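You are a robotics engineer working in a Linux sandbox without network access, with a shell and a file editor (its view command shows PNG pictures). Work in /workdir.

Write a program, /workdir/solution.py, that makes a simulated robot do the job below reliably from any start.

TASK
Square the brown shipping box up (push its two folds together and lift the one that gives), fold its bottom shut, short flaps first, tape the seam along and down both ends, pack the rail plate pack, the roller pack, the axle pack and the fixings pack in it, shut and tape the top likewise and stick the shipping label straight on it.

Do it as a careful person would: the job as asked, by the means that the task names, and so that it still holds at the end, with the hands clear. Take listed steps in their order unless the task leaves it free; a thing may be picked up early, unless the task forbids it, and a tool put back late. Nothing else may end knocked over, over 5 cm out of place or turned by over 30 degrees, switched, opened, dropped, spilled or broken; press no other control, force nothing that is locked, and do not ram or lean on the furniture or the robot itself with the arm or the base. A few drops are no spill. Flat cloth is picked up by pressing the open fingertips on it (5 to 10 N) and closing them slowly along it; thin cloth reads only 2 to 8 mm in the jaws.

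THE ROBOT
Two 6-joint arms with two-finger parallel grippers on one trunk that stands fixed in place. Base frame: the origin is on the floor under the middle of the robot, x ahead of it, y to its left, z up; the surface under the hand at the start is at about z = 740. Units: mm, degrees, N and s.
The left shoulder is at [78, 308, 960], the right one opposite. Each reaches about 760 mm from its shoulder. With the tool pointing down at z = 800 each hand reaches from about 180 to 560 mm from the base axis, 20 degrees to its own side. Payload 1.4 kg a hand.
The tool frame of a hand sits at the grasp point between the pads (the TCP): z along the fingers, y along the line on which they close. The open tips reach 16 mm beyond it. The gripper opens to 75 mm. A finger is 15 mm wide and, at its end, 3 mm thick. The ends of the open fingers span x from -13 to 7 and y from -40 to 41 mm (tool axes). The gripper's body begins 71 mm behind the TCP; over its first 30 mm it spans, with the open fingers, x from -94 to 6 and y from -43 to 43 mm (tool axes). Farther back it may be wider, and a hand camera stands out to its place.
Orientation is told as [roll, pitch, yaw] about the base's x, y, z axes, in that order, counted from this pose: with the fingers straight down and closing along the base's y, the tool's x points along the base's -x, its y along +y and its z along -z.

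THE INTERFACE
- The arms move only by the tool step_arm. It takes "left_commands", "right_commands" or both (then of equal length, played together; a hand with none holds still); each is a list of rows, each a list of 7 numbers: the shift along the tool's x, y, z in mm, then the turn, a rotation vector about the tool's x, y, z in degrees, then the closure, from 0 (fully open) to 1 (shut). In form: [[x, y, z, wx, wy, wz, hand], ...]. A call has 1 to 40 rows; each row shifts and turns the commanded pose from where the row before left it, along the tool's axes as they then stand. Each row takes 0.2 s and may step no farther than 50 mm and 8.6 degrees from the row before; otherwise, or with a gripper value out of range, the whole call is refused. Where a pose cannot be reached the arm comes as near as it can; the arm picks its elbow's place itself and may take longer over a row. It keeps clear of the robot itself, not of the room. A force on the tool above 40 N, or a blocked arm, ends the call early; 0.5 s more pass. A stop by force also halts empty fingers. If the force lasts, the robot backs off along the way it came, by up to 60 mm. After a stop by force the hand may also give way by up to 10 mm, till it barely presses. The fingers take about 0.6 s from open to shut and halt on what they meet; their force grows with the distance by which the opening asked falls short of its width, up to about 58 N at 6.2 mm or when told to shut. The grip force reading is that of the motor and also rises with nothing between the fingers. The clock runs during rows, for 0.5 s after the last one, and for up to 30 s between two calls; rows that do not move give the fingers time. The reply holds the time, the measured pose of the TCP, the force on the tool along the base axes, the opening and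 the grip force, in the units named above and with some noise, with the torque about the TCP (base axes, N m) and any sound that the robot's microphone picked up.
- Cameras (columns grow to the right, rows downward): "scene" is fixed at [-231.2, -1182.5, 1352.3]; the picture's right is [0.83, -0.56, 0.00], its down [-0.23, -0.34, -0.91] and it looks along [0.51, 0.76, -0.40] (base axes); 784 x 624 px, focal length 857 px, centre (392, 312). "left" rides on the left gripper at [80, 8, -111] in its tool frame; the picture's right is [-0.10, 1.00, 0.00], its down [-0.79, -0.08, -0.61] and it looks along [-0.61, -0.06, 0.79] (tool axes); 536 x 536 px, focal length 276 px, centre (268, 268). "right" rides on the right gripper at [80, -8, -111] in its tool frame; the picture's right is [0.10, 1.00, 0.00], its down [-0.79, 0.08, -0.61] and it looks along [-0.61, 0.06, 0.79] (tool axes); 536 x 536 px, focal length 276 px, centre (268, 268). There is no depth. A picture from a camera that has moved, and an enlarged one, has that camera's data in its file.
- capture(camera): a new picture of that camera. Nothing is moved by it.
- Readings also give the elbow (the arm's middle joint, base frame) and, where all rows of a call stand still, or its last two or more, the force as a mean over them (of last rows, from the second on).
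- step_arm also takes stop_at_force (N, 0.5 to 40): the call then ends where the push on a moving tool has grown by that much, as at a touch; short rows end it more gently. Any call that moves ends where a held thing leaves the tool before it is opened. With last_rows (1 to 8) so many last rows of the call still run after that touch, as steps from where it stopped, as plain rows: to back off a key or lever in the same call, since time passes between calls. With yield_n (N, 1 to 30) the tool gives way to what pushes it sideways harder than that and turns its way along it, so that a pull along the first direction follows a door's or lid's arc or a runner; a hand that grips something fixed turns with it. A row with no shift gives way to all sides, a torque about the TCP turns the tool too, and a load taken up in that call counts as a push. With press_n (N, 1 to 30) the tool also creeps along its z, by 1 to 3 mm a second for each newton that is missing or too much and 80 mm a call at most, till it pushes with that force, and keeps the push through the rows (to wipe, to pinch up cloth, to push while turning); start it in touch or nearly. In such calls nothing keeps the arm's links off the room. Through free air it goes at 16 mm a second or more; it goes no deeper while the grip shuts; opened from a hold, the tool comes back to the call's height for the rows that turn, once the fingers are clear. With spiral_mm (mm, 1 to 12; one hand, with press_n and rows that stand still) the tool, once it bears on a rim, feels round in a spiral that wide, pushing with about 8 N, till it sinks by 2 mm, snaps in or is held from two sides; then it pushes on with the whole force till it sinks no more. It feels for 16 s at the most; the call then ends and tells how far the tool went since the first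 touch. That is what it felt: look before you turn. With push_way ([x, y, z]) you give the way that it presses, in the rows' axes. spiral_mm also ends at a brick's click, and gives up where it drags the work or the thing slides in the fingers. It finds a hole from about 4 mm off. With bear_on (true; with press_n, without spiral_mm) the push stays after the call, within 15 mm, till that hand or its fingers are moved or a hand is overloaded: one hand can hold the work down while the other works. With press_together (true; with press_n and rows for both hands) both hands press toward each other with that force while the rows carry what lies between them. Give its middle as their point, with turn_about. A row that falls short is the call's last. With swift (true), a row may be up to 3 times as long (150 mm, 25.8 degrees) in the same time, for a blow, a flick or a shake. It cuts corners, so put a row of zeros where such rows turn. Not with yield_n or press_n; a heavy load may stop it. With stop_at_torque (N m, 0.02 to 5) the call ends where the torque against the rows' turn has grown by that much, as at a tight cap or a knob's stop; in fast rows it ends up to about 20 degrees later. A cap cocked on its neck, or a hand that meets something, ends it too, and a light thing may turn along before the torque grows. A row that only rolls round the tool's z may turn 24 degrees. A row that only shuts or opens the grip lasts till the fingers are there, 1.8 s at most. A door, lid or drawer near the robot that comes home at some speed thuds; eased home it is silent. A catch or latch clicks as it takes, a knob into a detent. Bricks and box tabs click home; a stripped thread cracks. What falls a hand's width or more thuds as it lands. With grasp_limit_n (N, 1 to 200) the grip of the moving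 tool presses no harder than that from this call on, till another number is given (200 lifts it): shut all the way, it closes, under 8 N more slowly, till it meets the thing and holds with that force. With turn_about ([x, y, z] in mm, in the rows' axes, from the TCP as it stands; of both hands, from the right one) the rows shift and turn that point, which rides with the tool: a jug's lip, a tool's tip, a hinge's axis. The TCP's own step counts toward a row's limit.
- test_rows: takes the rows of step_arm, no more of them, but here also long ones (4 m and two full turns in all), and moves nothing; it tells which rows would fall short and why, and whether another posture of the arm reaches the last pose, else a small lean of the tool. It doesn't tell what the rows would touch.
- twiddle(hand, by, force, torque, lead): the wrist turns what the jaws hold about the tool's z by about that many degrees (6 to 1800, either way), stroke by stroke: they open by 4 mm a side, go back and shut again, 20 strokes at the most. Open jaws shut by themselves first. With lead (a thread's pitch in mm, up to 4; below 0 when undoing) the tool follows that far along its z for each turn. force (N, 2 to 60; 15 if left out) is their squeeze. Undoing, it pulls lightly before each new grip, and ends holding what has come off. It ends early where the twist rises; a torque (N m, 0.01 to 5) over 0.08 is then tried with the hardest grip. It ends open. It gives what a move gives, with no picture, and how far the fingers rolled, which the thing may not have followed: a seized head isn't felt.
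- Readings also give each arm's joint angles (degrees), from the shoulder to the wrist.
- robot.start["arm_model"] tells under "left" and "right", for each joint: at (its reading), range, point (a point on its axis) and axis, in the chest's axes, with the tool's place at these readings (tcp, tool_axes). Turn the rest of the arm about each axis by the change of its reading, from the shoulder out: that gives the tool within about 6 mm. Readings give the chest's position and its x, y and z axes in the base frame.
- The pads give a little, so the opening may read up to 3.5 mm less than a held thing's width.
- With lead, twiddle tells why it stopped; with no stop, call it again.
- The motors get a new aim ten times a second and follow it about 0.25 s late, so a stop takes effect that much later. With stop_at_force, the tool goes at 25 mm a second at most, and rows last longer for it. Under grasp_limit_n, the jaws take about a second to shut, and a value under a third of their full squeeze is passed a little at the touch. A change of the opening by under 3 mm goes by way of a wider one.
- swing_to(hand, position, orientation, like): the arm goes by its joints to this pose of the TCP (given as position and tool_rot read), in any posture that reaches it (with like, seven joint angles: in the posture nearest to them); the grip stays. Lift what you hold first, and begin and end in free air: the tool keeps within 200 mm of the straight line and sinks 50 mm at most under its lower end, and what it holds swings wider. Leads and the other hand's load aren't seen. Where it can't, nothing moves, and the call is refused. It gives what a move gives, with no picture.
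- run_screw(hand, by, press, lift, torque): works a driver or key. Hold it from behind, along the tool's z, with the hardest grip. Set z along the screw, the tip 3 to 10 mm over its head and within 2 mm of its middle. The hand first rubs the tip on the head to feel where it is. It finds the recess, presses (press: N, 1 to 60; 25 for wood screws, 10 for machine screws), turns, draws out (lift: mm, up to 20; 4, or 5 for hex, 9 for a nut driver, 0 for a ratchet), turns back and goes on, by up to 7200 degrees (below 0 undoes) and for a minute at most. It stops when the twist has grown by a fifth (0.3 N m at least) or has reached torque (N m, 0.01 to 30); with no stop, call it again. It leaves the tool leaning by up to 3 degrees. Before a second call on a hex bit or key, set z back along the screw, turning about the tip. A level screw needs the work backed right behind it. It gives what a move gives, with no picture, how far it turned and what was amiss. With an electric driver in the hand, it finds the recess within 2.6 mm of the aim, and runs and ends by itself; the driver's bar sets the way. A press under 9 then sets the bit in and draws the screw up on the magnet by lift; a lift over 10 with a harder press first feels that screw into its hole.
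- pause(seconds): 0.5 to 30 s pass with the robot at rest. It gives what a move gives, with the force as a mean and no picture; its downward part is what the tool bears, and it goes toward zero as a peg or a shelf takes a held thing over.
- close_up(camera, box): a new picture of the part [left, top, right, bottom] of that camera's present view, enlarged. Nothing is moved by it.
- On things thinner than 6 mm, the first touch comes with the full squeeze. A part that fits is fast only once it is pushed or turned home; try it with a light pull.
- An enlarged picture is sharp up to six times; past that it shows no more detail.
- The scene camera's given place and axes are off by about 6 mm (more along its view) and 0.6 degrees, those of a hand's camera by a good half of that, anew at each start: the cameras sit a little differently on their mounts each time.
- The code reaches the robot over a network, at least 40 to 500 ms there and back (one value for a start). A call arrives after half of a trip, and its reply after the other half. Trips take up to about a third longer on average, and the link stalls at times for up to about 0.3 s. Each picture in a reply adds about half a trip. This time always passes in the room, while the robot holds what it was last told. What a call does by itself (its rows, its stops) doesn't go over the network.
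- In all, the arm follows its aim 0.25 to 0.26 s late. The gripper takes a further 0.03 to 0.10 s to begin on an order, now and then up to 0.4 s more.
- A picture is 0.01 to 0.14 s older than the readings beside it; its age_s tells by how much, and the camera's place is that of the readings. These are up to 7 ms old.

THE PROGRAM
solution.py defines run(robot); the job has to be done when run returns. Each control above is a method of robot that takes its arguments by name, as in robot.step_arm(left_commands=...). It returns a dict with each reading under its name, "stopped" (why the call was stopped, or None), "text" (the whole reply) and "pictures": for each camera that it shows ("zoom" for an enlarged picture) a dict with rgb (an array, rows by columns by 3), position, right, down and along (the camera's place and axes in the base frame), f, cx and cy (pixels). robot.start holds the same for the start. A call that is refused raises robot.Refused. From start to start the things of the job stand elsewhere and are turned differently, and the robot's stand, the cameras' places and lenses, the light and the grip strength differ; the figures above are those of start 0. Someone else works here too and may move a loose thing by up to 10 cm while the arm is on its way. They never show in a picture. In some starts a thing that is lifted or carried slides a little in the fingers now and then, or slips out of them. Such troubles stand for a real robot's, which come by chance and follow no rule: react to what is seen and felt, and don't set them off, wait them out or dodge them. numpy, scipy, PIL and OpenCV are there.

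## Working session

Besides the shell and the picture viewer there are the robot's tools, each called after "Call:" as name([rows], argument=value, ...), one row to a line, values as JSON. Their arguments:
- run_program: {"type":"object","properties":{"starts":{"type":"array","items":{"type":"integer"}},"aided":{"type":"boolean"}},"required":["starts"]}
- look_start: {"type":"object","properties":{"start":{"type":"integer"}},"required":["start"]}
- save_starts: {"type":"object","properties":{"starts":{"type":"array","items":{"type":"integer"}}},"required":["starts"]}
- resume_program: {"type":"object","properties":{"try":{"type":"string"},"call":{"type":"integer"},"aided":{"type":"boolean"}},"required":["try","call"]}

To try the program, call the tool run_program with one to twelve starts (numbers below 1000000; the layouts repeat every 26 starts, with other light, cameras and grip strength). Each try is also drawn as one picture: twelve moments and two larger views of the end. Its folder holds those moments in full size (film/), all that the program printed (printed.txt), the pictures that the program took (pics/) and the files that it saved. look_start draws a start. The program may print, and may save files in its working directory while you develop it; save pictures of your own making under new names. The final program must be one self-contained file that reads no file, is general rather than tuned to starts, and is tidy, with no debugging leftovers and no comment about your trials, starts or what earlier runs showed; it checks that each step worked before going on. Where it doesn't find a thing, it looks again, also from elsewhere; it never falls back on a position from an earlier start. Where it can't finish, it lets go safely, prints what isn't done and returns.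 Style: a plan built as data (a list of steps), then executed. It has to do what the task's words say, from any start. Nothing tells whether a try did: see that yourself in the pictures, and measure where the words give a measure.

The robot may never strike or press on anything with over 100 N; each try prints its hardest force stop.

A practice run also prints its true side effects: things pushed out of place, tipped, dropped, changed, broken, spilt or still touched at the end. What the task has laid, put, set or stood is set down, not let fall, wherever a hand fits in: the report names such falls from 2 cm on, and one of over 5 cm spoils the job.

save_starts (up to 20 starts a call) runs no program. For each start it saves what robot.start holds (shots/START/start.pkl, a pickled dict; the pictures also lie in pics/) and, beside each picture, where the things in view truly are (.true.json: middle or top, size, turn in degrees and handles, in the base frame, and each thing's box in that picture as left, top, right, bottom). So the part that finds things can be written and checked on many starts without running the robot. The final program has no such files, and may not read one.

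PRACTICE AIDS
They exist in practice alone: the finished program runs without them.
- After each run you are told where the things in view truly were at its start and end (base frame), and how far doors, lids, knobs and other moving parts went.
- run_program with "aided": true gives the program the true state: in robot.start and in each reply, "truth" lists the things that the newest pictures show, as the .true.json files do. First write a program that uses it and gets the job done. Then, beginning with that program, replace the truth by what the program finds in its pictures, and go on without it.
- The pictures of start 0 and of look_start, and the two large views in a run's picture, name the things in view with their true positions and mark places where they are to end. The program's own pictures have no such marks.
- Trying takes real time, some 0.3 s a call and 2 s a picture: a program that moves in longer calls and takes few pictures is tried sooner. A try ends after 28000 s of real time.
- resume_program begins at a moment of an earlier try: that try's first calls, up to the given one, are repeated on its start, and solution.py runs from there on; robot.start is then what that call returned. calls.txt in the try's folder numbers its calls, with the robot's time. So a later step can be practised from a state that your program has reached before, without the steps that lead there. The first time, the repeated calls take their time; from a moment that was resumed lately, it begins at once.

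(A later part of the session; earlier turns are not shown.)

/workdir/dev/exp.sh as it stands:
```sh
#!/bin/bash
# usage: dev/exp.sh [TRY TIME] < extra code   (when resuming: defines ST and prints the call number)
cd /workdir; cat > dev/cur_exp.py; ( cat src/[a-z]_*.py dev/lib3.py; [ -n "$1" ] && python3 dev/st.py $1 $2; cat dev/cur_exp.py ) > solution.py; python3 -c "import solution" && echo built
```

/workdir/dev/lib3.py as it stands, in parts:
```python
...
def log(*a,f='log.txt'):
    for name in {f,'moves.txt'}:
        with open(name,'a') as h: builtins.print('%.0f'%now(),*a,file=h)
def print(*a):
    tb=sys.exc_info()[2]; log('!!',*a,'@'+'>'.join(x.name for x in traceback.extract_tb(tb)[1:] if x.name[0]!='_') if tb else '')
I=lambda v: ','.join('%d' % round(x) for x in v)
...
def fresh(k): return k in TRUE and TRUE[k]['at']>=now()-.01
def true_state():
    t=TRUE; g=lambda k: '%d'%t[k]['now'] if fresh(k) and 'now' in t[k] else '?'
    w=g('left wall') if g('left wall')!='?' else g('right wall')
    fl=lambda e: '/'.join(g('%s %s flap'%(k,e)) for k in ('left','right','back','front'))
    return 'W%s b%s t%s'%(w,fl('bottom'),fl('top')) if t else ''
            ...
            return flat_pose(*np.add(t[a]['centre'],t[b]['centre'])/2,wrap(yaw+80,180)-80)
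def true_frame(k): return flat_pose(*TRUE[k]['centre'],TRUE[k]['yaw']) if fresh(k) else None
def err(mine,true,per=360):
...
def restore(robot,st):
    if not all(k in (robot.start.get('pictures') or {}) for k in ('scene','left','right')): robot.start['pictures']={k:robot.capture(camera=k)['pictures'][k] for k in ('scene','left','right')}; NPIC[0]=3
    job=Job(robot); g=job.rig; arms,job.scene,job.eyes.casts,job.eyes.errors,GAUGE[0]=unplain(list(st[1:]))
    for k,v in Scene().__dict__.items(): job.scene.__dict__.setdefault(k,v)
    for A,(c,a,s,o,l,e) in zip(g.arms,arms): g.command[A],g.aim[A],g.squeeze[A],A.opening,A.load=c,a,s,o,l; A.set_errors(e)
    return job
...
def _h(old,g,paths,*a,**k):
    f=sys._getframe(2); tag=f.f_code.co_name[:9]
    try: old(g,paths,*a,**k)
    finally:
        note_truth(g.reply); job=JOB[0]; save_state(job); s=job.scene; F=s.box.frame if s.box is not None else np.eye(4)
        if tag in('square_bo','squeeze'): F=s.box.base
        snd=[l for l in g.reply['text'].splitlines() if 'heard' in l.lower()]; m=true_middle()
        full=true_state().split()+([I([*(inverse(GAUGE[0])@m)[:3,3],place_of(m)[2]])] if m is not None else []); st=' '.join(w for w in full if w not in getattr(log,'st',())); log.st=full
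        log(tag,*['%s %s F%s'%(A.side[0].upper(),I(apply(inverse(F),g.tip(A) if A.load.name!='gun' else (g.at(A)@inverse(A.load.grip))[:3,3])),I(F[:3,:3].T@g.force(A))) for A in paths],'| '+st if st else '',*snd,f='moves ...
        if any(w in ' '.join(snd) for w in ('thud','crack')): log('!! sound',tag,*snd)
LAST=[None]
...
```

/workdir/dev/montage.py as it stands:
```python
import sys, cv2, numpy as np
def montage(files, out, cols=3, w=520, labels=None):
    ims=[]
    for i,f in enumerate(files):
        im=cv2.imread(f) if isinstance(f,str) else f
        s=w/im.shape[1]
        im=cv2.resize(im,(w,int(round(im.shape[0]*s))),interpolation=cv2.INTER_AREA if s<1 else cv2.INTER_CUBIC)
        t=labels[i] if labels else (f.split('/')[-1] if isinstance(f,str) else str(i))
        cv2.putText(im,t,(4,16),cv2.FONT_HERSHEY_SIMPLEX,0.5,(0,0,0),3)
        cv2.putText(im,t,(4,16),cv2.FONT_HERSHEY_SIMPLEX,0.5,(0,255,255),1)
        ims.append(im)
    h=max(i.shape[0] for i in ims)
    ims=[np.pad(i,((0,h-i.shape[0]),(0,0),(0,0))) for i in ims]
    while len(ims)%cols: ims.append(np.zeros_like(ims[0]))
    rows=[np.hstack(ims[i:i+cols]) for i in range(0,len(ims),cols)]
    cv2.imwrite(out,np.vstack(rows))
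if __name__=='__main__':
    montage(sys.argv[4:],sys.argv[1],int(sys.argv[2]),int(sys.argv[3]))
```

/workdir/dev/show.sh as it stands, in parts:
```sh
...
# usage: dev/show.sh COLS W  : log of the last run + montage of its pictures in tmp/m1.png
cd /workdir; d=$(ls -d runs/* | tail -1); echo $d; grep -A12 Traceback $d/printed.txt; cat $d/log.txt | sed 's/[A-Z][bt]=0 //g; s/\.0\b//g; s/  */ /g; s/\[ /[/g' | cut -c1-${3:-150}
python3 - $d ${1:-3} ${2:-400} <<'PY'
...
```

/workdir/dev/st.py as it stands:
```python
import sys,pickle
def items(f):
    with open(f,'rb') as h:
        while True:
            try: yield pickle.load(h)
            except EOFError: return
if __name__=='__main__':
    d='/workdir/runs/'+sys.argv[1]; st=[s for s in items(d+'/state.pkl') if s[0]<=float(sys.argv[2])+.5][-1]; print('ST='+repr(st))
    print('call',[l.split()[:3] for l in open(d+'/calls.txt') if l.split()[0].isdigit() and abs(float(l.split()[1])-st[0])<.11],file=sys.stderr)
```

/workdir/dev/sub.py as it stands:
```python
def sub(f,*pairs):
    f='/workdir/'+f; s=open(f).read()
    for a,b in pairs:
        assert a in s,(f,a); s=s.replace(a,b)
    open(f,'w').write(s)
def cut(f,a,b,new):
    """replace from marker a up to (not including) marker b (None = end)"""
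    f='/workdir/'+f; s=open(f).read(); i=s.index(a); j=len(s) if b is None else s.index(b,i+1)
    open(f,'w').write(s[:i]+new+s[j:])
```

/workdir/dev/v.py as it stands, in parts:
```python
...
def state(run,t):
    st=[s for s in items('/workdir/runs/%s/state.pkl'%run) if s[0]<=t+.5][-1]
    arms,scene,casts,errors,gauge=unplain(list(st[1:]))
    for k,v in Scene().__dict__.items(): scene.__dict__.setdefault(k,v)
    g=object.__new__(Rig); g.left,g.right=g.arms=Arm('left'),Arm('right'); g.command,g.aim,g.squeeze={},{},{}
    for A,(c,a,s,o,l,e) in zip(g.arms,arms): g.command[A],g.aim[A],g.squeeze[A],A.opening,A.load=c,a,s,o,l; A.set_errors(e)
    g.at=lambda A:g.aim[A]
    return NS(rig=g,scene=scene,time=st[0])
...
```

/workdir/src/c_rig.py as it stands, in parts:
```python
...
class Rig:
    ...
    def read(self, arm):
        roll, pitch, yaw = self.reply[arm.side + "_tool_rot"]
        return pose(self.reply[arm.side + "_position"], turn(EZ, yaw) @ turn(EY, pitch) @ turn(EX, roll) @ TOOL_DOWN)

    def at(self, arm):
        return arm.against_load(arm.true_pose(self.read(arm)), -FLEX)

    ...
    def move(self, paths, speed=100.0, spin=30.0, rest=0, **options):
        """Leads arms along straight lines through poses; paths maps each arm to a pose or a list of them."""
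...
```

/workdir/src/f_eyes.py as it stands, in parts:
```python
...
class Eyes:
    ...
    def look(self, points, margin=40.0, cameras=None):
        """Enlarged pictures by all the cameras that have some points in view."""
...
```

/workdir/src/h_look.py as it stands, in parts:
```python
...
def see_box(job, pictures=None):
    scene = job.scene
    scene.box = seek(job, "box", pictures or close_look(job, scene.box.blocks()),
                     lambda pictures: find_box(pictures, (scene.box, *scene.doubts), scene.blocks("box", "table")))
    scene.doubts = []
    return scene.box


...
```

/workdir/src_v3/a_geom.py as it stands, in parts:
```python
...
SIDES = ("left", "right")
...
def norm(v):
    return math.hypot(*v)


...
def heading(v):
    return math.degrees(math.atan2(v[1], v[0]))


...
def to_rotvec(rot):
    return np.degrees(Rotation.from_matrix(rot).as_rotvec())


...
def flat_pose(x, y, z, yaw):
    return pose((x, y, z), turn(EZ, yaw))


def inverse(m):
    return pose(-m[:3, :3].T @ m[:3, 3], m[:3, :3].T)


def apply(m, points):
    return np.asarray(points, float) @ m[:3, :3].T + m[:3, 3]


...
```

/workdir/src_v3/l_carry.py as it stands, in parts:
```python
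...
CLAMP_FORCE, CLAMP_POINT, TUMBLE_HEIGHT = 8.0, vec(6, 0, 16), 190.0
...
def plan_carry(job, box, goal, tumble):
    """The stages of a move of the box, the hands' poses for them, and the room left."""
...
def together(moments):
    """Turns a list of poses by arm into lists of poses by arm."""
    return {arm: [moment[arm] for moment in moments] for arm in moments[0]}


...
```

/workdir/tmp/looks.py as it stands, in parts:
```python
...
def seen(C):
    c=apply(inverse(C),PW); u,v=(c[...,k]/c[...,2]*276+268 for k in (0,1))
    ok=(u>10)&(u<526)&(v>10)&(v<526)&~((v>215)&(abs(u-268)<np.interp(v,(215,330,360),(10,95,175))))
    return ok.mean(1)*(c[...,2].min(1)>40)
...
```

Call:
run_program(starts=[29,31,32,33,34,35], aided=true)

```text
start 29: the program ran to its end; ended at 157 s after 74 calls; force stops 0; side effects: order axles is still touched; picture: runs/058_start29/film.png
truly, at the start (base frame, mm): brown shipping box middle [355.0, -178.0, 742.0], turned -64.0 degrees; rail plate pack middle [306.0, 54.0, 754.0], turned 5.0 degrees; brown shipping box inside top [315.0, -198.0, 828.0], turned -64.0 degrees; roller pack middle [380.0, 291.0, 755.0], turned 10.0 degrees; axle pack middle [373.0, 153.0, 751.0], turned 159.0 degrees; fixings pack middle [564.0, 251.0, 757.0], turned -46.0 degrees; shipping label middle [518.0, 55.0, 815.0], turned -70.0 degrees; brown shipping box left bottom flap middle [259.0, -186.0, 749.0], turned to 0.0 degrees (shut 90.0, open 0.0); brown shipping box left wall middle [340.0, -146.0, 749.0], turned to 2.0 degrees (shut 90.0, open 0.0); brown shipping box front bottom flap middle [271.0, -220.0, 742.0], turned to 0.0 degrees (shut 90.0, open 0.0); brown shipping box left top flap middle [420.0,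 -106.0, 749.0], turned to 0.0 degrees (shut 90.0, open 0.0); brown shipping box front top flap middle [439.0, -136.0, 742.0], turned to 0.0 degrees (shut 90.0, open 0.0); label feeder middle [542.0, 64.0, 777.0], turned -70.0 degrees; brown shipping box back wall middle [431.0, -330.0, 752.0], turned to 178.0 degrees (shut 90.0, open 0.0); brown shipping box back bottom flap middle [347.0, -372.0, 752.0], turned to 0.0 degrees (shut 90.0, open 0.0); brown shipping box back top flap middle [515.0, -288.0, 752.0], turned to 0.0 degrees (shut 90.0, open 0.0)
truly, at the end (base frame, mm): rail plate pack middle [398.0, 364.0, 754.0], turned 10.0 degrees; brown shipping box inside top [315.0, -198.0, 828.0], turned -64.0 degrees; roller pack middle [380.0, 291.0, 755.0], turned 10.0 degrees; axle pack middle [270.0, 380.0, 753.0], turned -180.0 degrees; fixings pack middle [564.0, 251.0, 757.0], turned -46.0 degrees; shipping label middle [518.0, 55.0, 815.0], turned -70.0 degrees; brown shipping box back bottom flap middle [347.0, -372.0, 752.0], turned to 0.0 degrees (shut 90.0, open 0.0); brown shipping box right bottom flap middle [366.0, -401.0, 745.0], turned to -0.0 degrees (shut 90.0, open 0.0); brown shipping box back wall middle [431.0, -330.0, 752.0], turned to 178.0 degrees (shut 90.0, open 0.0); brown shipping box right wall middle [447.0, -362.0, 745.0], turned to 2.0 degrees (shut 90.0, open 0.0); red tape gun middle [485.0, -574.0, 769.0], turned 6.0 degrees; label feeder middle [542.0, 64.0, 777.0], turned -70.0 degrees; brown shipping box front bottom flap middle [271.0, -220.0, 742.0], turned to 0.0 degrees (shut 90.0, open 0.0); brown shipping box back top flap middle [515.0, -288.0, 752.0], turned to 0.0 degrees (shut 90.0, open 0.0); brown shipping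 box right top flap middle [527.0, -321.0, 745.0], turned to -0.0 degrees (shut 90.0, open 0.0); brown shipping box left bottom flap middle [259.0, -186.0, 749.0], turned to 0.0 degrees (shut 90.0, open 0.0)
truly, parts that move: brown shipping box left bottom flap turns from 90 (shut) to 0 (open) degrees: 0 at the start, 0 to 0 on the way, 0 at the end; brown shipping box left wall turns from 90 (shut) to 0 (open) degrees: 2 at the start, 2 to 2 on the way, 2 at the end; brown shipping box front bottom flap turns from 90 (shut) to 0 (open) degrees: 0 at the start, 0 to 0 on the way, 0 at the end; brown shipping box left top flap turns from 90 (shut) to 0 (open) degrees: 0 at the start, 0 to 0 on the way, 0 at the end; brown shipping box front top flap turns from 90 (shut) to 0 (open) degrees: 0 at the start, 0 to 0 on the way, 0 at the end; brown shipping box back wall turns from 90 (shut) to 0 (open) degrees: 178 at the start, 178 to 178 on the way, 178 at the end; brown shipping box back bottom flap turns from 90 (shut) to 0 (open) degrees: 0 at the start, 0 to 0 on the way, 0 at the end; brown shipping box back top flap turns from 90 (shut) to 0 (open) degrees: 0 at the start, 0 to 0 on the way, 0 at the end

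start 31: the program ran to its end; ended at 723 s after 370 calls; force stops 0; side effects: none; picture: runs/058_start31/film.png
truly, at the start (base frame, mm): rail plate pack middle [358.0, -52.0, 754.0], turned 3.0 degrees; brown shipping box inside top [381.0, -218.0, 828.0], turned -90.0 degrees; roller pack middle [463.0, 91.0, 755.0], turned 62.0 degrees; axle pack middle [310.0, 47.0, 751.0], turned 154.0 degrees; fixings pack middle [288.0, 204.0, 757.0], turned 114.0 degrees; shipping label middle [554.0, 93.0, 815.0], turned -93.0 degrees; brown shipping box front bottom flap middle [332.0, -218.0, 742.0], turned to 0.0 degrees (shut 90.0, open 0.0); brown shipping box left bottom flap middle [336.0, -183.0, 749.0], turned to 0.0 degrees (shut 90.0, open 0.0); brown shipping box back bottom flap middle [331.0, -388.0, 752.0], turned to 0.0 degrees (shut 90.0, open 0.0); brown shipping box left wall middle [426.0, -183.0, 749.0], turned to 2.0 degrees (shut 90.0, open 0.0); brown shipping box back wall middle [424.0, -388.0, 752.0], turned to 178.0 degrees (shut 90.0, open 0.0); brown shipping box right bottom flap middle [334.0, -423.0, 745.0], turned to -0.0 degrees (shut 90.0, open 0.0); brown shipping box right wall middle [424.0, -424.0, 745.0], turned to 2.0 degrees (shut 90.0, open 0.0); brown shipping box left top flap middle [516.0, -184.0, 749.0], turned to 0.0 degrees (shut 90.0, open 0.0); brown shipping box front top flap middle [519.0, -219.0, 742.0], turned to 0.0 degrees (shut 90.0, open 0.0); brown shipping box back top flap middle [518.0, -389.0, 752.0], turned to 0.0 degrees (shut 90.0, open 0.0)
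truly, at the end (base frame, mm): brown shipping box middle [384.0, -1.0, 792.0], turned -102.0 degrees; axle pack middle [520.0, 349.0, 751.0], turned -174.0 degrees; shipping label middle [554.0, 93.0, 815.0], turned -93.0 degrees; brown shipping box left top flap middle [325.0, 133.0, 882.0], turned to -0.0 degrees (shut 90.0, open 0.0); red tape gun middle [440.0, -485.0, 769.0], turned 59.0 degrees; brown shipping box front top flap middle [384.0, -1.0, 886.0], turned to 0.5 degrees (shut 90.0, open 0.0); brown shipping box left wall middle [325.0, 133.0, 792.0], turned to 87.7 degrees (shut 90.0, open 0.0); label feeder middle [580.0, 91.0, 777.0], turned -93.0 degrees; brown shipping box back top flap middle [214.0, 29.0, 886.0], turned to 0.9 degrees (shut 90.0, open 0.0)
truly, parts that move: brown shipping box front bottom flap turns from 90 (shut) to 0 (open) degrees: 0 at the start, -1.5 to 90.4 on the way, 90.1 at the end; brown shipping box left bottom flap turns from 90 (shut) to 0 (open) degrees: 0 at the start, 0 to 154 on the way, 90.1 at the end; brown shipping box back bottom flap turns from 90 (shut) to 0 (open) degrees: 0 at the start, -1.5 to 90.4 on the way, 89.9 at the end; brown shipping box left wall turns from 90 (shut) to 0 (open) degrees: 2 at the start, 2 to 132.8 on the way, 87.7 at the end; brown shipping box back wall turns from 90 (shut) to 0 (open) degrees: 178 at the start, 47.2 to 178 on the way, 92.3 at the end; brown shipping box right bottom flap turns from 90 (shut) to 0 (open) degrees: -0 at the start, -0 to 152.2 on the way, 89.8 at the end; brown shipping box right wall turns from 90 (shut) to 0 (open) degrees: 2 at the start, 2 to 132.8 on the way, 87.7 at the end; brown shipping box left top flap turns from 90 (shut) to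 0 (open) degrees: 0 at the start, 0 to 0 on the way, -0 at the end

start 32: the program ran to its end; ended at 653 s after 326 calls; force stops 0; side effects: none; picture: runs/058_start32/film.png
truly, at the start (base frame, mm): rail plate pack middle [488.0, -43.0, 754.0], turned -8.0 degrees; brown shipping box inside top [450.0, -215.0, 828.0], turned -90.0 degrees; roller pack middle [476.0, 213.0, 755.0], turned 67.0 degrees; axle pack middle [557.0, 86.0, 751.0], turned 163.0 degrees; fixings pack middle [449.0, 74.0, 757.0], turned -143.0 degrees; shipping label middle [670.0, 20.0, 815.0], turned -90.0 degrees; brown shipping box left bottom flap middle [405.0, -180.0, 749.0], turned to 0.0 degrees (shut 90.0, open 0.0); brown shipping box front bottom flap middle [401.0, -215.0, 742.0], turned to 0.0 degrees (shut 90.0, open 0.0); brown shipping box left wall middle [495.0, -180.0, 749.0], turned to 2.0 degrees (shut 90.0, open 0.0); brown shipping box back bottom flap middle [401.0, -385.0, 752.0], turned to 0.0 degrees (shut 90.0, open 0.0); brown shipping box right bottom flap middle [405.0, -420.0, 745.0], turned to -0.0 degrees (shut 90.0, open 0.0); brown shipping box back wall middle [495.0, -385.0, 752.0], turned to 178.0 degrees (shut 90.0, open 0.0); brown shipping box left top flap middle [585.0, -180.0, 749.0], turned to 0.0 degrees (shut 90.0, open 0.0); brown shipping box front top flap middle [589.0, -215.0, 742.0], turned to 0.0 degrees (shut 90.0, open 0.0); brown shipping box right wall middle [495.0, -420.0, 745.0], turned to 2.0 degrees (shut 90.0, open 0.0); brown shipping box back top flap middle [589.0, -385.0, 752.0], turned to 0.0 degrees (shut 90.0, open 0.0)
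truly, at the end (base frame, mm): brown shipping box middle [400.0, 8.0, 915.0], turned -91.0 degrees; rail plate pack middle [404.0, 338.0, 754.0], turned 6.0 degrees; roller pack middle [476.0, 213.0, 755.0], turned 67.0 degrees; axle pack middle [394.0, 268.0, 751.0], turned 174.0 degrees; fixings pack middle [529.0, 352.0, 757.0], turned -174.0 degrees; shipping label middle [670.0, 20.0, 815.0], turned -90.0 degrees; brown shipping box left top flap middle [312.0, 127.0, 828.0], turned to 0.9 degrees (shut 90.0, open 0.0); brown shipping box left wall middle [402.0, 127.0, 828.0], turned to 87.7 degrees (shut 90.0, open 0.0); brown shipping box front top flap middle [306.0, 9.0, 915.0], turned to 0.3 degrees (shut 90.0, open 0.0); brown shipping box left bottom flap middle [447.0, 83.0, 830.0], turned to 91.5 degrees (shut 90.0, open 0.0); brown shipping box front bottom flap middle [451.0, 7.0, 872.0], turned to 90.1 degrees (shut 90.0, open 0.0); red tape gun middle [461.0, -489.0, 769.0], turned 40.0 degrees; brown shipping box right top flap middle [308.0, -116.0, 829.0], turned to 0.0 degrees (shut 90.0, open 0.0); brown shipping box right wall middle [398.0, -117.0, 828.0], turned to 87.7 degrees (shut 90.0, open 0.0); brown shipping box back bottom flap middle [451.0, 1.0, 785.0], turned to 89.8 degrees (shut 90.0, open 0.0); brown shipping box back top flap middle [306.0, 3.0, 742.0], turned to 0.6 degrees (shut 90.0, open 0.0)
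truly, parts that move: brown shipping box left bottom flap turns from 90 (shut) to 0 (open) degrees: 0 at the start, 0 to 153.4 on the way, 91.5 at the end; brown shipping box front bottom flap turns from 90 (shut) to 0 (open) degrees: 0 at the start, -1.5 to 90.4 on the way, 90.1 at the end; brown shipping box left wall turns from 90 (shut) to 0 (open) degrees: 2 at the start, 2 to 133.2 on the way, 87.7 at the end; brown shipping box back bottom flap turns from 90 (shut) to 0 (open) degrees: 0 at the start, -1.5 to 90.3 on the way, 89.8 at the end; brown shipping box right bottom flap turns from 90 (shut) to 0 (open) degrees: -0 at the start, -0 to 149.5 on the way, 89.9 at the end; brown shipping box back wall turns from 90 (shut) to 0 (open) degrees: 178 at the start, 46.8 to 178 on the way, 92.3 at the end; brown shipping box left top flap turns from 90 (shut) to 0 (open) degrees: 0 at the start, 0 to 1.1 on the way, 0.9 at the end; brown shipping box front top flap turns from 90 (shut) to 0 (open) degrees: 0 at the start, -2.9 to 1.2 on the way, 0.3 at the end

start 33: the program ran to its end; ended at 938 s after 440 calls; force stops 0; side effects: none; picture: runs/058_start33/film.png
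truly, at the start (base frame, mm): brown shipping box middle [364.0, -220.0, 742.0], turned -69.0 degrees; rail plate pack middle [393.0, 31.0, 754.0], turned 88.0 degrees; brown shipping box inside top [322.0, -236.0, 828.0], turned -69.0 degrees; roller pack middle [429.0, 211.0, 755.0], turned -3.0 degrees; axle pack middle [494.0, -21.0, 751.0], turned 89.0 degrees; fixings pack middle [303.0, 26.0, 757.0], turned 63.0 degrees; shipping label middle [566.0, 98.0, 815.0], turned -91.0 degrees; brown shipping box left bottom flap middle [268.0, -219.0, 749.0], turned to 0.0 degrees (shut 90.0, open 0.0); brown shipping box front bottom flap middle [276.0, -253.0, 742.0], turned to 0.0 degrees (shut 90.0, open 0.0); brown shipping box left wall middle [352.0, -187.0, 749.0], turned to 2.0 degrees (shut 90.0, open 0.0); brown shipping box left top flap middle [436.0, -156.0, 749.0], turned to 0.0 degrees (shut 90.0, open 0.0); brown shipping box back bottom flap middle [336.0, -412.0, 752.0], turned to 0.0 degrees (shut 90.0, open 0.0); brown shipping box front top flap middle [452.0, -187.0, 742.0], turned to 0.0 degrees (shut 90.0, open 0.0); brown shipping box back wall middle [424.0, -379.0, 752.0], turned to 178.0 degrees (shut 90.0, open 0.0); brown shipping box right bottom flap middle [352.0, -444.0, 745.0], turned to -0.0 degrees (shut 90.0, open 0.0); brown shipping box back top flap middle [512.0, -346.0, 752.0], turned to 0.0 degrees (shut 90.0, open 0.0)
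truly, at the end (base frame, mm): brown shipping box middle [458.0, -16.0, 792.0], turned -93.0 degrees; rail plate pack middle [403.0, -10.0, 761.0], turned 86.0 degrees; axle pack middle [347.0, 1.0, 787.0], turned 85.0 degrees; fixings pack middle [404.0, -9.0, 792.0], turned 86.0 degrees; shipping label middle [566.0, 98.0, 815.0], turned -91.0 degrees; brown shipping box left top flap middle [378.0, 69.0, 857.0], turned to 65.7 degrees (shut 90.0, open 0.0); brown shipping box left wall middle [378.0, 108.0, 792.0], turned to 87.7 degrees (shut 90.0, open 0.0); brown shipping box back top flap middle [285.0, -12.0, 886.0], turned to 0.3 degrees (shut 90.0, open 0.0); brown shipping box front top flap middle [458.0, -16.0, 886.0], turned to 0.2 degrees (shut 90.0, open 0.0); red tape gun middle [416.0, -618.0, 769.0], turned 34.0 degrees; brown shipping box left bottom flap middle [377.0, 65.0, 745.0], turned to 89.7 degrees (shut 90.0, open 0.0); brown shipping box back wall middle [284.0, -11.0, 792.0], turned to 92.3 degrees (shut 90.0, open 0.0); brown shipping box right top flap middle [365.0, -92.0, 843.0], turned to 84.8 degrees (shut 90.0, open 0.0); brown shipping box right wall middle [364.0, -135.0, 792.0], turned to 87.7 degrees (shut 90.0, open 0.0); label feeder middle [592.0, 98.0, 777.0], turned -91.0 degrees
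truly, parts that move: brown shipping box left bottom flap turns from 90 (shut) to 0 (open) degrees: 0 at the start, 0 to 152.7 on the way, 89.7 at the end; brown shipping box front bottom flap turns from 90 (shut) to 0 (open) degrees: 0 at the start, -0.2 to 90.4 on the way, 90 at the end; brown shipping box left wall turns from 90 (shut) to 0 (open) degrees: 2 at the start, 2 to 133 on the way, 87.7 at the end; brown shipping box left top flap turns from 90 (shut) to 0 (open) degrees: 0 at the start, 0 to 109.5 on the way, 65.7 at the end; brown shipping box back bottom flap turns from 90 (shut) to 0 (open) degrees: 0 at the start, -1.3 to 90.4 on the way, 90 at the end; brown shipping box front top flap turns from 90 (shut) to 0 (open) degrees: 0 at the start, -6.6 to 1.4 on the way, 0.2 at the end; brown shipping box back wall turns from 90 (shut) to 0 (open) degrees: 178 at the start, 47 to 178 on the way, 92.3 at the end; brown shipping box right bottom flap turns from 90 (shut) to 0 (open) degrees: -0 at the start, -0 to 152.8 on the way, 89.7 at the end

start 34: the program ran to its end; ended at 922 s after 370 calls; force stops 0; side effects: none; picture: runs/058_start34/film.png
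truly, at the start (base frame, mm): rail plate pack middle [313.0, 127.0, 754.0], turned 159.0 degrees; brown shipping box inside top [360.0, -248.0, 828.0], turned -83.0 degrees; roller pack middle [460.0, 74.0, 755.0], turned -85.0 degrees; axle pack middle [342.0, -18.0, 751.0], turned 143.0 degrees; fixings pack middle [447.0, 243.0, 757.0], turned 100.0 degrees; shipping label middle [559.0, 5.0, 815.0], turned -98.0 degrees; brown shipping box left bottom flap middle [311.0, -218.0, 749.0], turned to 0.0 degrees (shut 90.0, open 0.0); brown shipping box front bottom flap middle [311.0, -254.0, 742.0], turned to 0.0 degrees (shut 90.0, open 0.0); brown shipping box left wall middle [400.0, -208.0, 749.0], turned to 2.0 degrees (shut 90.0, open 0.0); brown shipping box back bottom flap middle [330.0, -422.0, 752.0], turned to 0.0 degrees (shut 90.0, open 0.0); brown shipping box back wall middle [424.0, -412.0, 752.0], turned to 178.0 degrees (shut 90.0, open 0.0); brown shipping box right bottom flap middle [338.0, -457.0, 745.0], turned to -0.0 degrees (shut 90.0, open 0.0); brown shipping box left top flap middle [490.0, -198.0, 749.0], turned to 0.0 degrees (shut 90.0, open 0.0); brown shipping box front top flap middle [498.0, -232.0, 742.0], turned to 0.0 degrees (shut 90.0, open 0.0); brown shipping box right wall middle [428.0, -447.0, 745.0], turned to 2.0 degrees (shut 90.0, open 0.0); brown shipping box back top flap middle [517.0, -401.0, 752.0], turned to 0.0 degrees (shut 90.0, open 0.0)
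truly, at the end (base frame, mm): brown shipping box middle [362.0, 3.0, 915.0], turned -91.0 degrees; rail plate pack middle [374.0, 349.0, 754.0], turned -171.0 degrees; roller pack middle [359.0, 262.0, 755.0], turned -8.0 degrees; axle pack middle [514.0, 348.0, 751.0], turned -174.0 degrees; fixings pack middle [447.0, 243.0, 757.0], turned 100.0 degrees; shipping label middle [559.0, 5.0, 815.0], turned -98.0 degrees; brown shipping box left wall middle [363.0, 122.0, 828.0], turned to 87.7 degrees (shut 90.0, open 0.0); brown shipping box left top flap middle [273.0, 123.0, 828.0], turned to 0.8 degrees (shut 90.0, open 0.0); brown shipping box front top flap middle [268.0, 5.0, 915.0], turned to 0.6 degrees (shut 90.0, open 0.0); brown shipping box left bottom flap middle [409.0, 78.0, 830.0], turned to 91.2 degrees (shut 90.0, open 0.0); brown shipping box front bottom flap middle [412.0, 3.0, 872.0], turned to 90.1 degrees (shut 90.0, open 0.0); red tape gun middle [445.0, -490.0, 769.0], turned 49.0 degrees; brown shipping box right wall middle [360.0, -122.0, 828.0], turned to 87.7 degrees (shut 90.0, open 0.0); brown shipping box right top flap middle [270.0, -121.0, 829.0], turned to -0.0 degrees (shut 90.0, open 0.0); brown shipping box back bottom flap middle [413.0, -4.0, 785.0], turned to 89.9 degrees (shut 90.0, open 0.0); brown shipping box right bottom flap middle [407.0, -79.0, 827.0], turned to 90.9 degrees (shut 90.0, open 0.0)
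truly, parts that move: brown shipping box left bottom flap turns from 90 (shut) to 0 (open) degrees: 0 at the start, 0 to 152.8 on the way, 91.2 at the end; brown shipping box front bottom flap turns from 90 (shut) to 0 (open) degrees: 0 at the start, -1.5 to 90.4 on the way, 90.1 at the end; brown shipping box left wall turns from 90 (shut) to 0 (open) degrees: 2 at the start, 2 to 135 on the way, 87.7 at the end; brown shipping box back bottom flap turns from 90 (shut) to 0 (open) degrees: 0 at the start, -1.5 to 90.4 on the way, 89.9 at the end; brown shipping box back wall turns from 90 (shut) to 0 (open) degrees: 178 at the start, 45 to 178 on the way, 92.3 at the end; brown shipping box right bottom flap turns from 90 (shut) to 0 (open) degrees: -0 at the start, -0 to 152.5 on the way, 90.9 at the end; brown shipping box left top flap turns from 90 (shut) to 0 (open) degrees: 0 at the start, 0 to 2.1 on the way, 0.8 at the end; brown shipping box front top flap turns from 90 (shut) to 0 (open) degrees: 0 at the start, -5.9 to 3 on the way, 0.6 at the end

start 35: the program ran to its end; ended at 633 s after 307 calls; force stops 0; side effects: order is still touched; picture: runs/058_start35/film.png
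truly, at the start (base frame, mm): rail plate pack middle [460.0, -20.0, 754.0], turned -4.0 degrees; brown shipping box inside top [393.0, -196.0, 828.0], turned -100.0 degrees; roller pack middle [585.0, 134.0, 755.0], turned -162.0 degrees; axle pack middle [452.0, 89.0, 751.0], turned 93.0 degrees; fixings pack middle [461.0, 212.0, 757.0], turned 152.0 degrees; shipping label middle [619.0, -20.0, 815.0], turned -58.0 degrees; brown shipping box left bottom flap middle [354.0, -154.0, 749.0], turned to 0.0 degrees (shut 90.0, open 0.0); brown shipping box front bottom flap middle [344.0, -188.0, 742.0], turned to 0.0 degrees (shut 90.0, open 0.0); brown shipping box left wall middle [443.0, -169.0, 749.0], turned to 2.0 degrees (shut 90.0, open 0.0); brown shipping box back bottom flap middle [316.0, -355.0, 752.0], turned to 0.0 degrees (shut 90.0, open 0.0); brown shipping box left top flap middle [531.0, -184.0, 749.0], turned to 0.0 degrees (shut 90.0, open 0.0); brown shipping box back wall middle [408.0, -371.0, 752.0], turned to 178.0 degrees (shut 90.0, open 0.0); brown shipping box right bottom flap middle [314.0, -391.0, 745.0], turned to -0.0 degrees (shut 90.0, open 0.0); brown shipping box right wall middle [402.0, -406.0, 745.0], turned to 2.0 degrees (shut 90.0, open 0.0); brown shipping box back top flap middle [501.0, -387.0, 752.0], turned to 0.0 degrees (shut 90.0, open 0.0); brown shipping box right top flap middle [491.0, -421.0, 745.0], turned to -0.0 degrees (shut 90.0, open 0.0)
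truly, at the end (base frame, mm): brown shipping box middle [166.0, 0.0, 849.0], turned -89.0 degrees; brown shipping box inside top [235.0, 1.0, 918.0], turned -89.0 degrees; axle pack middle [506.0, 349.0, 751.0], turned -174.0 degrees; fixings pack middle [461.0, 212.0, 757.0], turned 152.0 degrees; shipping label middle [619.0, -21.0, 815.0], turned -58.0 degrees; red tape gun middle [452.0, -495.0, 769.0], turned 39.0 degrees; brown shipping box left wall middle [247.0, 120.0, 875.0], turned to 87.7 degrees (shut 90.0, open 0.0); brown shipping box back wall middle [331.0, -4.0, 902.0], turned to 92.3 degrees (shut 90.0, open 0.0); brown shipping box back bottom flap middle [275.0, -5.0, 937.0], turned to 89.9 degrees (shut 90.0, open 0.0); brown shipping box left top flap middle [274.0, 119.0, 789.0], turned to 1.3 degrees (shut 90.0, open 0.0); brown shipping box back top flap middle [359.0, -4.0, 812.0], turned to 1.1 degrees (shut 90.0, open 0.0); brown shipping box front bottom flap middle [192.0, 1.0, 910.0], turned to 90.1 degrees (shut 90.0, open 0.0); brown shipping box right bottom flap middle [237.0, -81.0, 919.0], turned to 92.0 degrees (shut 90.0, open 0.0)
truly, parts that move: brown shipping box left bottom flap turns from 90 (shut) to 0 (open) degrees: 0 at the start, 0 to 153 on the way, 92.5 at the end; brown shipping box front bottom flap turns from 90 (shut) to 0 (open) degrees: 0 at the start, -1.4 to 90.4 on the way, 90.1 at the end; brown shipping box left wall turns from 90 (shut) to 0 (open) degrees: 2 at the start, 2 to 133.1 on the way, 87.7 at the end; brown shipping box back bottom flap turns from 90 (shut) to 0 (open) degrees: 0 at the start, -1.4 to 90.4 on the way, 89.9 at the end; brown shipping box left top flap turns from 90 (shut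) to 0 (open) degrees: 0 at the start, 0 to 12.6 on the way, 1.3 at the end; brown shipping box back wall turns from 90 (shut) to 0 (open) degrees: 178 at the start, 46.9 to 178 on the way, 92.3 at the end; brown shipping box right bottom flap turns from 90 (shut) to 0 (open) degrees: -0 at the start, -0 to 152.7 on the way, 92 at the end; brown shipping box right wall turns from 90 (shut) to 0 (open) degrees: 2 at the start, 2 to 133.1 on the way, 87.7 at the end
```

```bash
cd /workdir && cat > dev/sum.py <<'EOF'
# summary of a run: troubles, bad sightings, last step.  python3 dev/sum.py 058 [N lines]
import sys,glob,re
for d in sorted(glob.glob('/workdir/runs/%s*'%sys.argv[1])):
    L=open(d+'/log.txt').read().splitlines(); out=[]; step=''; seen={}
    for l in L:
        m=re.search(r'err (-?\d+),(-?\d+),(-?\d+)',l); h=re.search(r'in_hand +\w+ (\S+) (\S+)$',l)
        if ' == ' in l: step=l; continue
        bad='!!' in l or 'CRASH' in l or 'NONE' in l or 'Error' in l or (m and max(abs(int(x)) for x in m.groups())>7) or (h and 'NONE' not in l and max(abs(int(x)) for x in ','.join(h.groups()).split(','))>5)
        c=re.search(r'choose \w+ (-?\d+)',l)
        if bad or (c and int(c.group(1))<0):
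            l=re.sub(r'\(the readings are.*measured one|; the commanded pose is now the measured one|Trouble: ','',l); l=re.sub(r'(Not done: [^;]*);.*',r'\1',l); l=re.sub(' +',' ',l)
            key=re.sub(r'[-\d.]+','',l); seen[key]=seen.get(key,0)+1
            if seen[key]<=2: out.append(l[:170])
    print('##',d.split('/')[-1],step); print('\n'.join(out[:int((sys.argv+[12])[2])]))
EOF
python3 dev/sum.py 058
```

```text
## 058_start29 150 == let_go (239)
144 !! a pose was out of reach @clear_work_place>set_pack_aside>release_pack>move
150 !! a pose was out of reach @let_go>release_pack>move
157 !! a pose was out of reach @let_go>release_pack>move
157 !! Not done: move the packs out of the way
## 058_start31 707 == look_again (1063)
122 !! the roller pack is no longer where it was @clear_work_place>set_pack_aside>take_pack
273 box 2 T1 351,-24,-94 s-2 -6,-2,0,0 err -9,-2,-7 q0.28/4.5 W85 b0/0/0/1 t0/0/?/?
284 !! the box is no longer where it was @fold_short_flaps>expect_box
586 !! the box has not arrived @turn_box>carry_box
594 pack 3 fixi 290,205,106 err 4,2,-8 q0.88/3.0
611 box 0 NONE q0.00/20.0 []
611 box 3 NONE q0.03/14.6 []
648 !! the box has not arrived @turn_box>carry_box
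698 box 2 T3 322,15,-89 s-2 6,0,9,-1 err 26,2,13 q0.20/8.8 W87 b?/89/89/90 t0/1/0/0
723 !! the box is not to be seen @look_again>see_box>seek
723 !! Not done: turn the box over
## 058_start32 653 == look_again (941)
537 !! the box has not arrived @turn_box>carry_box
546 pack 3 fixi 536,349,5 err 10,0,-1 q0.89/1.6
573 !! the box has not arrived @turn_box>carry_box
582 pack 3 fixi 537,350,5 err 10,0,-1 q0.87/1.6
653 !! Not done: turn the box over
## 058_start33 937 == look_again (1323)
598 box 2 T2 365,-29,-92 s-1 0,7,-1,5 err 2,-10,0 q0.78/1.1 W87 b91/91/90/90 t0/0/1/0
703 box 2 T3 376,-9,-94 s-1 6,3,2,-2 err 5,9,0 q0.76/2.4 W87 b89/89/90/90 t0/0/1/0
735 box 2 NONE q0.05/11.8 []
784 !! a short flap has not gone down far enough @fold_short_flaps
830 !! a short flap has not gone down far enough @fold_short_flaps
853 box 3 NONE q0.25/5.1 []
937 !! Not done: fold the top's short flaps
## 058_start34 920 == look_again (1350)
224 !! the fold has not risen with the fingers @square_box>raise_to
342 box 2 NONE q0.36/2.3 []
342 box 3 NONE q0.35/0.9 []
356 !! the box has not arrived @turn_box>carry_box
364 pack 3 rail 385,352,8 err 8,0,-1 q0.14/5.7
773 !! the box has not arrived @turn_box>carry_box
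920 !! Not done: turn the box over
## 058_start35 610 == look_again (956)
194 !! the fold has not risen with the fingers @square_box>raise_to
574 box 3 NONE q0.00/20.0 []
574 box 3 NONE q0.07/2.6 []
599 !! the box is not to be seen @turn_box>carry_box>see_box>seek
632 !! the box is not to be seen @look_again>see_box>seek
632 !! Not done: turn the box over
```

```bash
cd /workdir && cat > dev/mv.sh <<'EOF'
#!/bin/bash
# dev/mv.sh RUN T0 T1
awk -v a=$2 -v b=$3 '$1>=a && $1<=b' /workdir/runs/$1/moves.txt | cut -c1-${4:-170}
EOF
chmod +x dev/mv.sh; dev/mv.sh 058_start32 490 538; echo; dev/mv.sh 058_start35 550 575; echo; dev/mv.sh 058_start31 560 587;  echo; dev/mv.sh 058_start29 136 145; python3 dev/montage.py tmp/m1.png 3 430 runs/058_start35/film/{09,10,11}* runs/058_start31/film/{09,10,11}*
```

```text
493 carry_box L -199,149,157 F-5,6,-2 R -25,-31,159 F6,-4,1 | 401,-18,890,-88
494 carry_box L -195,152,139 F-5,5,1 R -25,-30,138 F5,-5,1 | 401,-18,876,-90
496 carry_box L -224,181,136 F0,-1,0 R 5,-61,135 F0,0,0 | 401,-19,876,-90
496   box 2 T1 406,-19,-90 s1 91,90,89,99 err 5,0,0 q0.70/0.7 W87 b93/90/90/90 t1/0/?/0
499 travel L -165,1,137 F0,0,-1 | t1/0/?/0
501 travel R 166,5,133 F0,0,1 | t1/0/0/?
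501   box 3 T1 404,-19,-90 s1 90,90,90,93 err 4,0,0 q0.82/0.4 W87 b93/90/90/90 t1/0/0/0
504 carry_box L -124,-2,137 F-6,-2,-1 R 125,6,136 F6,1,0 | t1/0/?/0 400,-18,876,-90
510 carry_box L -124,-6,192 F-6,-1,-1 R 125,-12,187 F5,-1,-1 | b91/90/90/90 391,-18,930,-90
512 carry_box L -124,-4,95 F-7,0,2 R 125,-12,85 F7,-1,0 | t1/0/0/0 392,-18,830,-91
514 carry_box L -166,-3,90 F0,0,1 R 167,-14,85 F-1,-1,0 | 391,-18,828,-91
514   box 3 T2 393,-19,-91 s-2 3,-1,3,2 err 2,-1,0 q0.39/0.5 W87 b91/90/90/90 t1/0/0/0
520 travel L -166,0,89 F0,-1,0 | t1/0/?/0
523 travel R 167,3,88 F1,0,2 
523   box 2 T2 395,-20,-91 s-3 -1,-2,2,1 err 3,-2,0 q0.81/0.9 W87 b91/90/90/90 t1/0/0/0
525 carry_box L -125,-2,91 F-7,0,0 R 124,0,89 F7,-1,-1 | t1/0/0/0 392,-17,828,-91
532 carry_box L -144,2,188 F-5,-3,-2 R 106,-5,186 F6,-2,-1 | b91/89/90/90 392,2,916,-93
535 carry_box L -143,6,70 F-7,1,4 R 104,5,76 F9,-2,7 | t0/0/0/0 398,2,828,-91
537 carry_box L -186,4,53 F1,-1,-1 R 146,-3,50 F-1,0,0 | 398,3,828,-90
537   box 2 T2 397,1,-91 s-3 6,0,3,4 err 0,-2,-1 q0.81/0.8 W87 b91/89/90/90 t0/0/0/0
537 !! Trouble: the box has not arrived @turn_box>carry_box
537 == let_go (781)

554 travel L -166,-2,138 F0,0,0 | t1/?/1/1
558 travel R 172,2,134 F2,0,0 | t1/0/?/1
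558   box 3 T1 390,-141,-56 s1 91,90,101,91 err 1,2,0 q0.73/0.3 W87 b93/92/90/90 t1/0/?/1
562 carry_box L -120,-3,141 F-8,-1,2 R 129,2,132 F3,0,0 | t1/0/?/? 392,-143,876,-54
569 carry_box L -218,106,191 F-5,0,-1 R -6,-12,204 F6,-3,4 | 349,-21,910,-92
571 carry_box L -212,120,122 F-12,7,9 R 4,15,181 F12,-5,23 | b92/92/90/90 t1/1/?/? 361,-17,895,-88
574 carry_box L -249,144,90 F0,-1,0 R 21,-55,85 F-1,-1,0 | b92/92/90/? t1/0/1/? 248,0,876,-89
574   box 3 NONE q0.00/20.0 []
574   box 3 NONE q0.07/2.6 []

568 travel L -166,-2,85 F0,1,-1 | t0/0/?/0
571 travel R 170,2,86 F0,1,1 
571   box 2 T2 363,-27,-91 s-3 9,4,1,9 err 2,-5,1 q0.00/20.0 W87 b92/90/90/90 t0/0/?/0
574 carry_box L -127,-2,90 F-6,0,1 R 123,-5,87 F8,-2,2 | 362,-23,829,-91
580 carry_box L -150,14,186 F-7,-1,-1 R 101,8,186 F7,-3,0 | t0/0/?/? 376,-2,918,-92
584 carry_box L -149,22,66 F-9,-1,6 R 100,16,77 F11,-1,7 | t0/0/1/? 383,-1,828,-91
586 carry_box L -192,19,50 F0,-1,1 R 142,9,48 F0,0,1 | 383,0,828,-91
586   box 2 T2 383,-3,-91 s-3 11,1,2,7 err -1,-2,0 q0.79/0.7 W87 b92/90/90/90 t0/0/1/?
586 !! Trouble: the box has not arrived @turn_box>carry_box
586 == let_go (891)
587 let_go L -166,-3,48 F0,1,0 R 168,-9,48 F0,0,0 

137 take_pack L -373,160,57 F0,0,-2 
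140 travel L -622,171,60 F0,0,-2 | t?/0/0/?
140   in_hand  axle 0,0,1 0,1,0
142 release_p L -621,171,19 F-1,0,0 
143 settle L -622,168,16 F0,-2,0 
144 release_p L -621,171,8 F0,0,0 
144 !! Trouble: a pose was out of reach @clear_work_place>set_pack_aside>release_pack>move
144 == let_go (230)
145 let_go L -621,170,8 F0,-1,-1 R 124,-136,352 F0,1,-1 
```

View /workdir/tmp/m1.png

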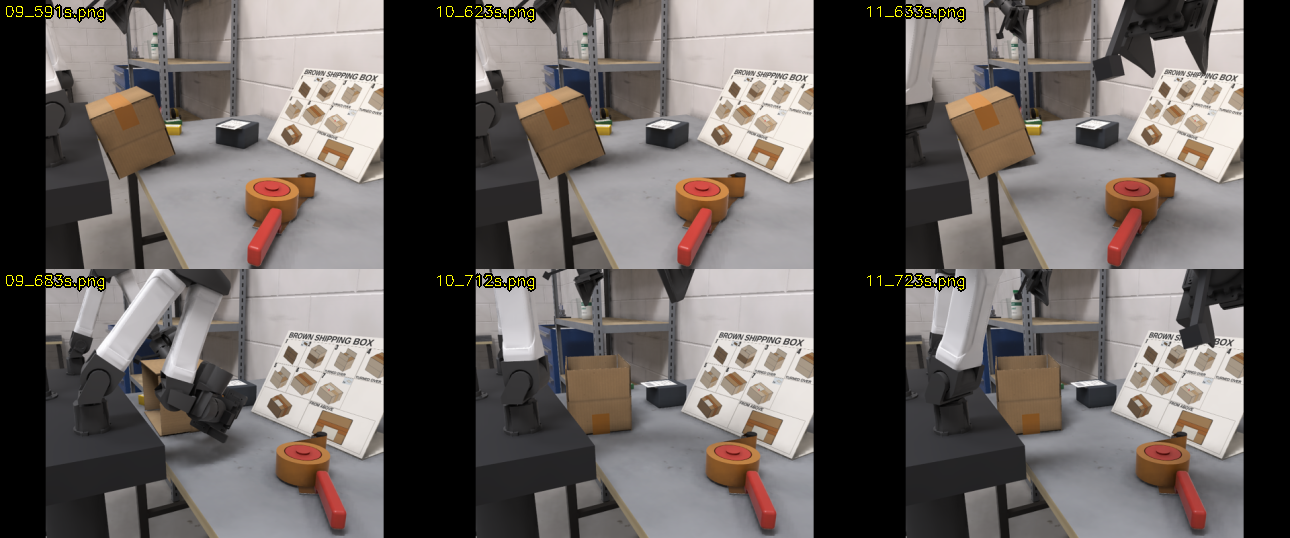

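```bash
cd /workdir && python3 - <<'EOF'
import sys; sys.path.insert(0,'dev')
from sub import *
sub('dev/lib3.py',("def true_frame(k):","""def true_roll():
    for s in SIDES:
        if fresh(s+' wall') and fresh(s+' top flap') and TRUE[s+' top flap']['now']<20:
            d=np.subtract(TRUE[s+' top flap']['centre'],TRUE[s+' wall']['centre']); return ['r%d'%(round(heading((-np.sign(d[0])*-norm(d[:2]),-d[2]))/2)*2%360)]
    return []
def true_frame(k):"""),("full=true_state().split()+","full=true_state().split()+true_roll()+"),
("        if any(w in ' '.join(snd)","        if 'out of reach' in g.reply['text']: log('!! text',[l for l in g.reply['text'].splitlines() if 'out of reach' in l][0][:250])\n        if any(w in ' '.join(snd)"))
EOF
cat > tmp/a.py <<'EOF'
exec(open('dev/v.py').read())
_b=best_posture
def best_posture(*a,**k):
    r=_b(*a,**k); print(r,end=' '); return r
for t in (230,497,515):
    j=state('058_start32',t); b=j.scene.box; plan_carry(j,b,flat_pose(395,-20+20*(t>500),740,-92),True); print(b.turns)
EOF
python3 tmp/a.py; grep "== turn_box\|== fold_short" runs/058_start32/log.txt | head -3
dev/exp.sh 058_start32 523 <<'EOF'
def run(robot):
    job=restore(robot,ST); rig,scene=job.rig,job.scene; box=see_box(job); goal=flat_pose(395,0,740,-92)
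    stages, hands, room = plan_carry(job, box, goal, True)
    rig.move(together([hands(stages[0],40),hands(stages[0]), hands(stages[0], 0, CLAMP_FORCE)]), speed=60, rest=1)
    for stage in stages[1:-1]:
        rig.move(hands(stage,0,CLAMP_FORCE), speed=90, spin=22,rest=1)
        got=inverse(stage[0])@rig.at(rig.right); want=inverse(stage[0])@hands(stage)[rig.right]
        log('fork',stage[1],I(to_rotvec(got[:3,:3]@want[:3,:3].T)),got[0,1]*80,f='moves.txt')
        job.eyes.look(np.array([apply(stage[0],(100,0,0))]),150,cameras=(None,))
EOF
```

```text
(array([51.6, 10.9,  4.9]), np.float64(29.594718760290817)) (array([41.7, 24.1]), 22.952281296145422) 0
(array([53.9, 15. ,  7.8]), 29.27328814921043) (array([48. , 30.8]), -68.79892388051083) 1
(array([51.6, 13.5, 14.2]), 29.367266858255352) (array([35.1, 19.8]), np.float64(29.48111550993963)) 1
221 == turn_box 1 (335)
246 == fold_short_flaps (367)
474 == turn_box 3 (690)
builtcall [['264', '522.9', 's'], ['265', '523.0', 's']]
```

Call:
resume_program(try="058_start32", call=264, aided=true)

```text
start 32: the program ran to its end; ended at 539 s after 14 calls; force stops 0; side effects: order right is still touched; order left is still touched; picture: runs/059_start32/film.png
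truly, at the start (base frame, mm): rail plate pack middle [488.0, -43.0, 754.0], turned -8.0 degrees; brown shipping box inside top [450.0, -215.0, 828.0], turned -90.0 degrees; roller pack middle [476.0, 213.0, 755.0], turned 67.0 degrees; axle pack middle [557.0, 86.0, 751.0], turned 163.0 degrees; fixings pack middle [449.0, 74.0, 757.0], turned -143.0 degrees; shipping label middle [670.0, 20.0, 815.0], turned -90.0 degrees; brown shipping box left bottom flap middle [405.0, -180.0, 749.0], turned to 0.0 degrees (shut 90.0, open 0.0); brown shipping box front bottom flap middle [401.0, -215.0, 742.0], turned to 0.0 degrees (shut 90.0, open 0.0); brown shipping box left wall middle [495.0, -180.0, 749.0], turned to 2.0 degrees (shut 90.0, open 0.0); brown shipping box back bottom flap middle [401.0, -385.0, 752.0], turned to 0.0 degrees (shut 90.0, open 0.0); brown shipping box right bottom flap middle [405.0, -420.0, 745.0], turned to -0.0 degrees (shut 90.0, open 0.0); brown shipping box back wall middle [495.0, -385.0, 752.0], turned to 178.0 degrees (shut 90.0, open 0.0); brown shipping box left top flap middle [585.0, -180.0, 749.0], turned to 0.0 degrees (shut 90.0, open 0.0); brown shipping box front top flap middle [589.0, -215.0, 742.0], turned to 0.0 degrees (shut 90.0, open 0.0); brown shipping box right wall middle [495.0, -420.0, 745.0], turned to 2.0 degrees (shut 90.0, open 0.0); brown shipping box back top flap middle [589.0, -385.0, 752.0], turned to 0.0 degrees (shut 90.0, open 0.0)
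truly, at the end (base frame, mm): brown shipping box middle [397.0, 1.0, 1004.0], turned -93.0 degrees; rail plate pack middle [404.0, 338.0, 754.0], turned 6.0 degrees; roller pack middle [476.0, 213.0, 755.0], turned 67.0 degrees; axle pack middle [394.0, 268.0, 751.0], turned 174.0 degrees; shipping label middle [670.0, 20.0, 815.0], turned -90.0 degrees; brown shipping box left wall middle [396.0, 126.0, 927.0], turned to 87.7 degrees (shut 90.0, open 0.0); brown shipping box right wall middle [384.0, -116.0, 907.0], turned to 87.7 degrees (shut 90.0, open 0.0); brown shipping box right bottom flap middle [432.0, -75.0, 905.0], turned to 89.9 degrees (shut 90.0, open 0.0); brown shipping box left bottom flap middle [439.0, 81.0, 921.0], turned to 91.5 degrees (shut 90.0, open 0.0); brown shipping box left top flap middle [306.0, 129.0, 935.0], turned to 0.9 degrees (shut 90.0, open 0.0); brown shipping box right top flap middle [294.0, -112.0, 915.0], turned to 0.0 degrees (shut 90.0, open 0.0); brown shipping box front bottom flap middle [444.0, 2.0, 956.0], turned to 90.2 degrees (shut 90.0, open 0.0); brown shipping box back bottom flap middle [436.0, 3.0, 869.0], turned to 90.0 degrees (shut 90.0, open 0.0); brown shipping box back wall middle [383.0, 9.0, 831.0], turned to 92.3 degrees (shut 90.0, open 0.0); brown shipping box front top flap middle [304.0, 5.0, 1011.0], turned to 0.3 degrees (shut 90.0, open 0.0); brown shipping box back top flap middle [289.0, 13.0, 839.0], turned to 0.6 degrees (shut 90.0, open 0.0)
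truly, parts that move: brown shipping box left bottom flap turns from 90 (shut) to 0 (open) degrees: 0 at the start, 0 to 153.4 on the way, 91.5 at the end; brown shipping box front bottom flap turns from 90 (shut) to 0 (open) degrees: 0 at the start, -1.5 to 90.4 on the way, 90.2 at the end; brown shipping box left wall turns from 90 (shut) to 0 (open) degrees: 2 at the start, 2 to 133.2 on the way, 87.7 at the end; brown shipping box back bottom flap turns from 90 (shut) to 0 (open) degrees: 0 at the start, -1.5 to 90.3 on the way, 90 at the end; brown shipping box right bottom flap turns from 90 (shut) to 0 (open) degrees: -0 at the start, -0 to 149.5 on the way, 89.9 at the end; brown shipping box back wall turns from 90 (shut) to 0 (open) degrees: 178 at the start, 46.8 to 178 on the way, 92.3 at the end; brown shipping box left top flap turns from 90 (shut) to 0 (open) degrees: 0 at the start, 0 to 1.1 on the way, 0.9 at the end; brown shipping box front top flap turns from 90 (shut) to 0 (open) degrees: 0 at the start, -3 to 1.2 on the way, 0.3 at the end
```

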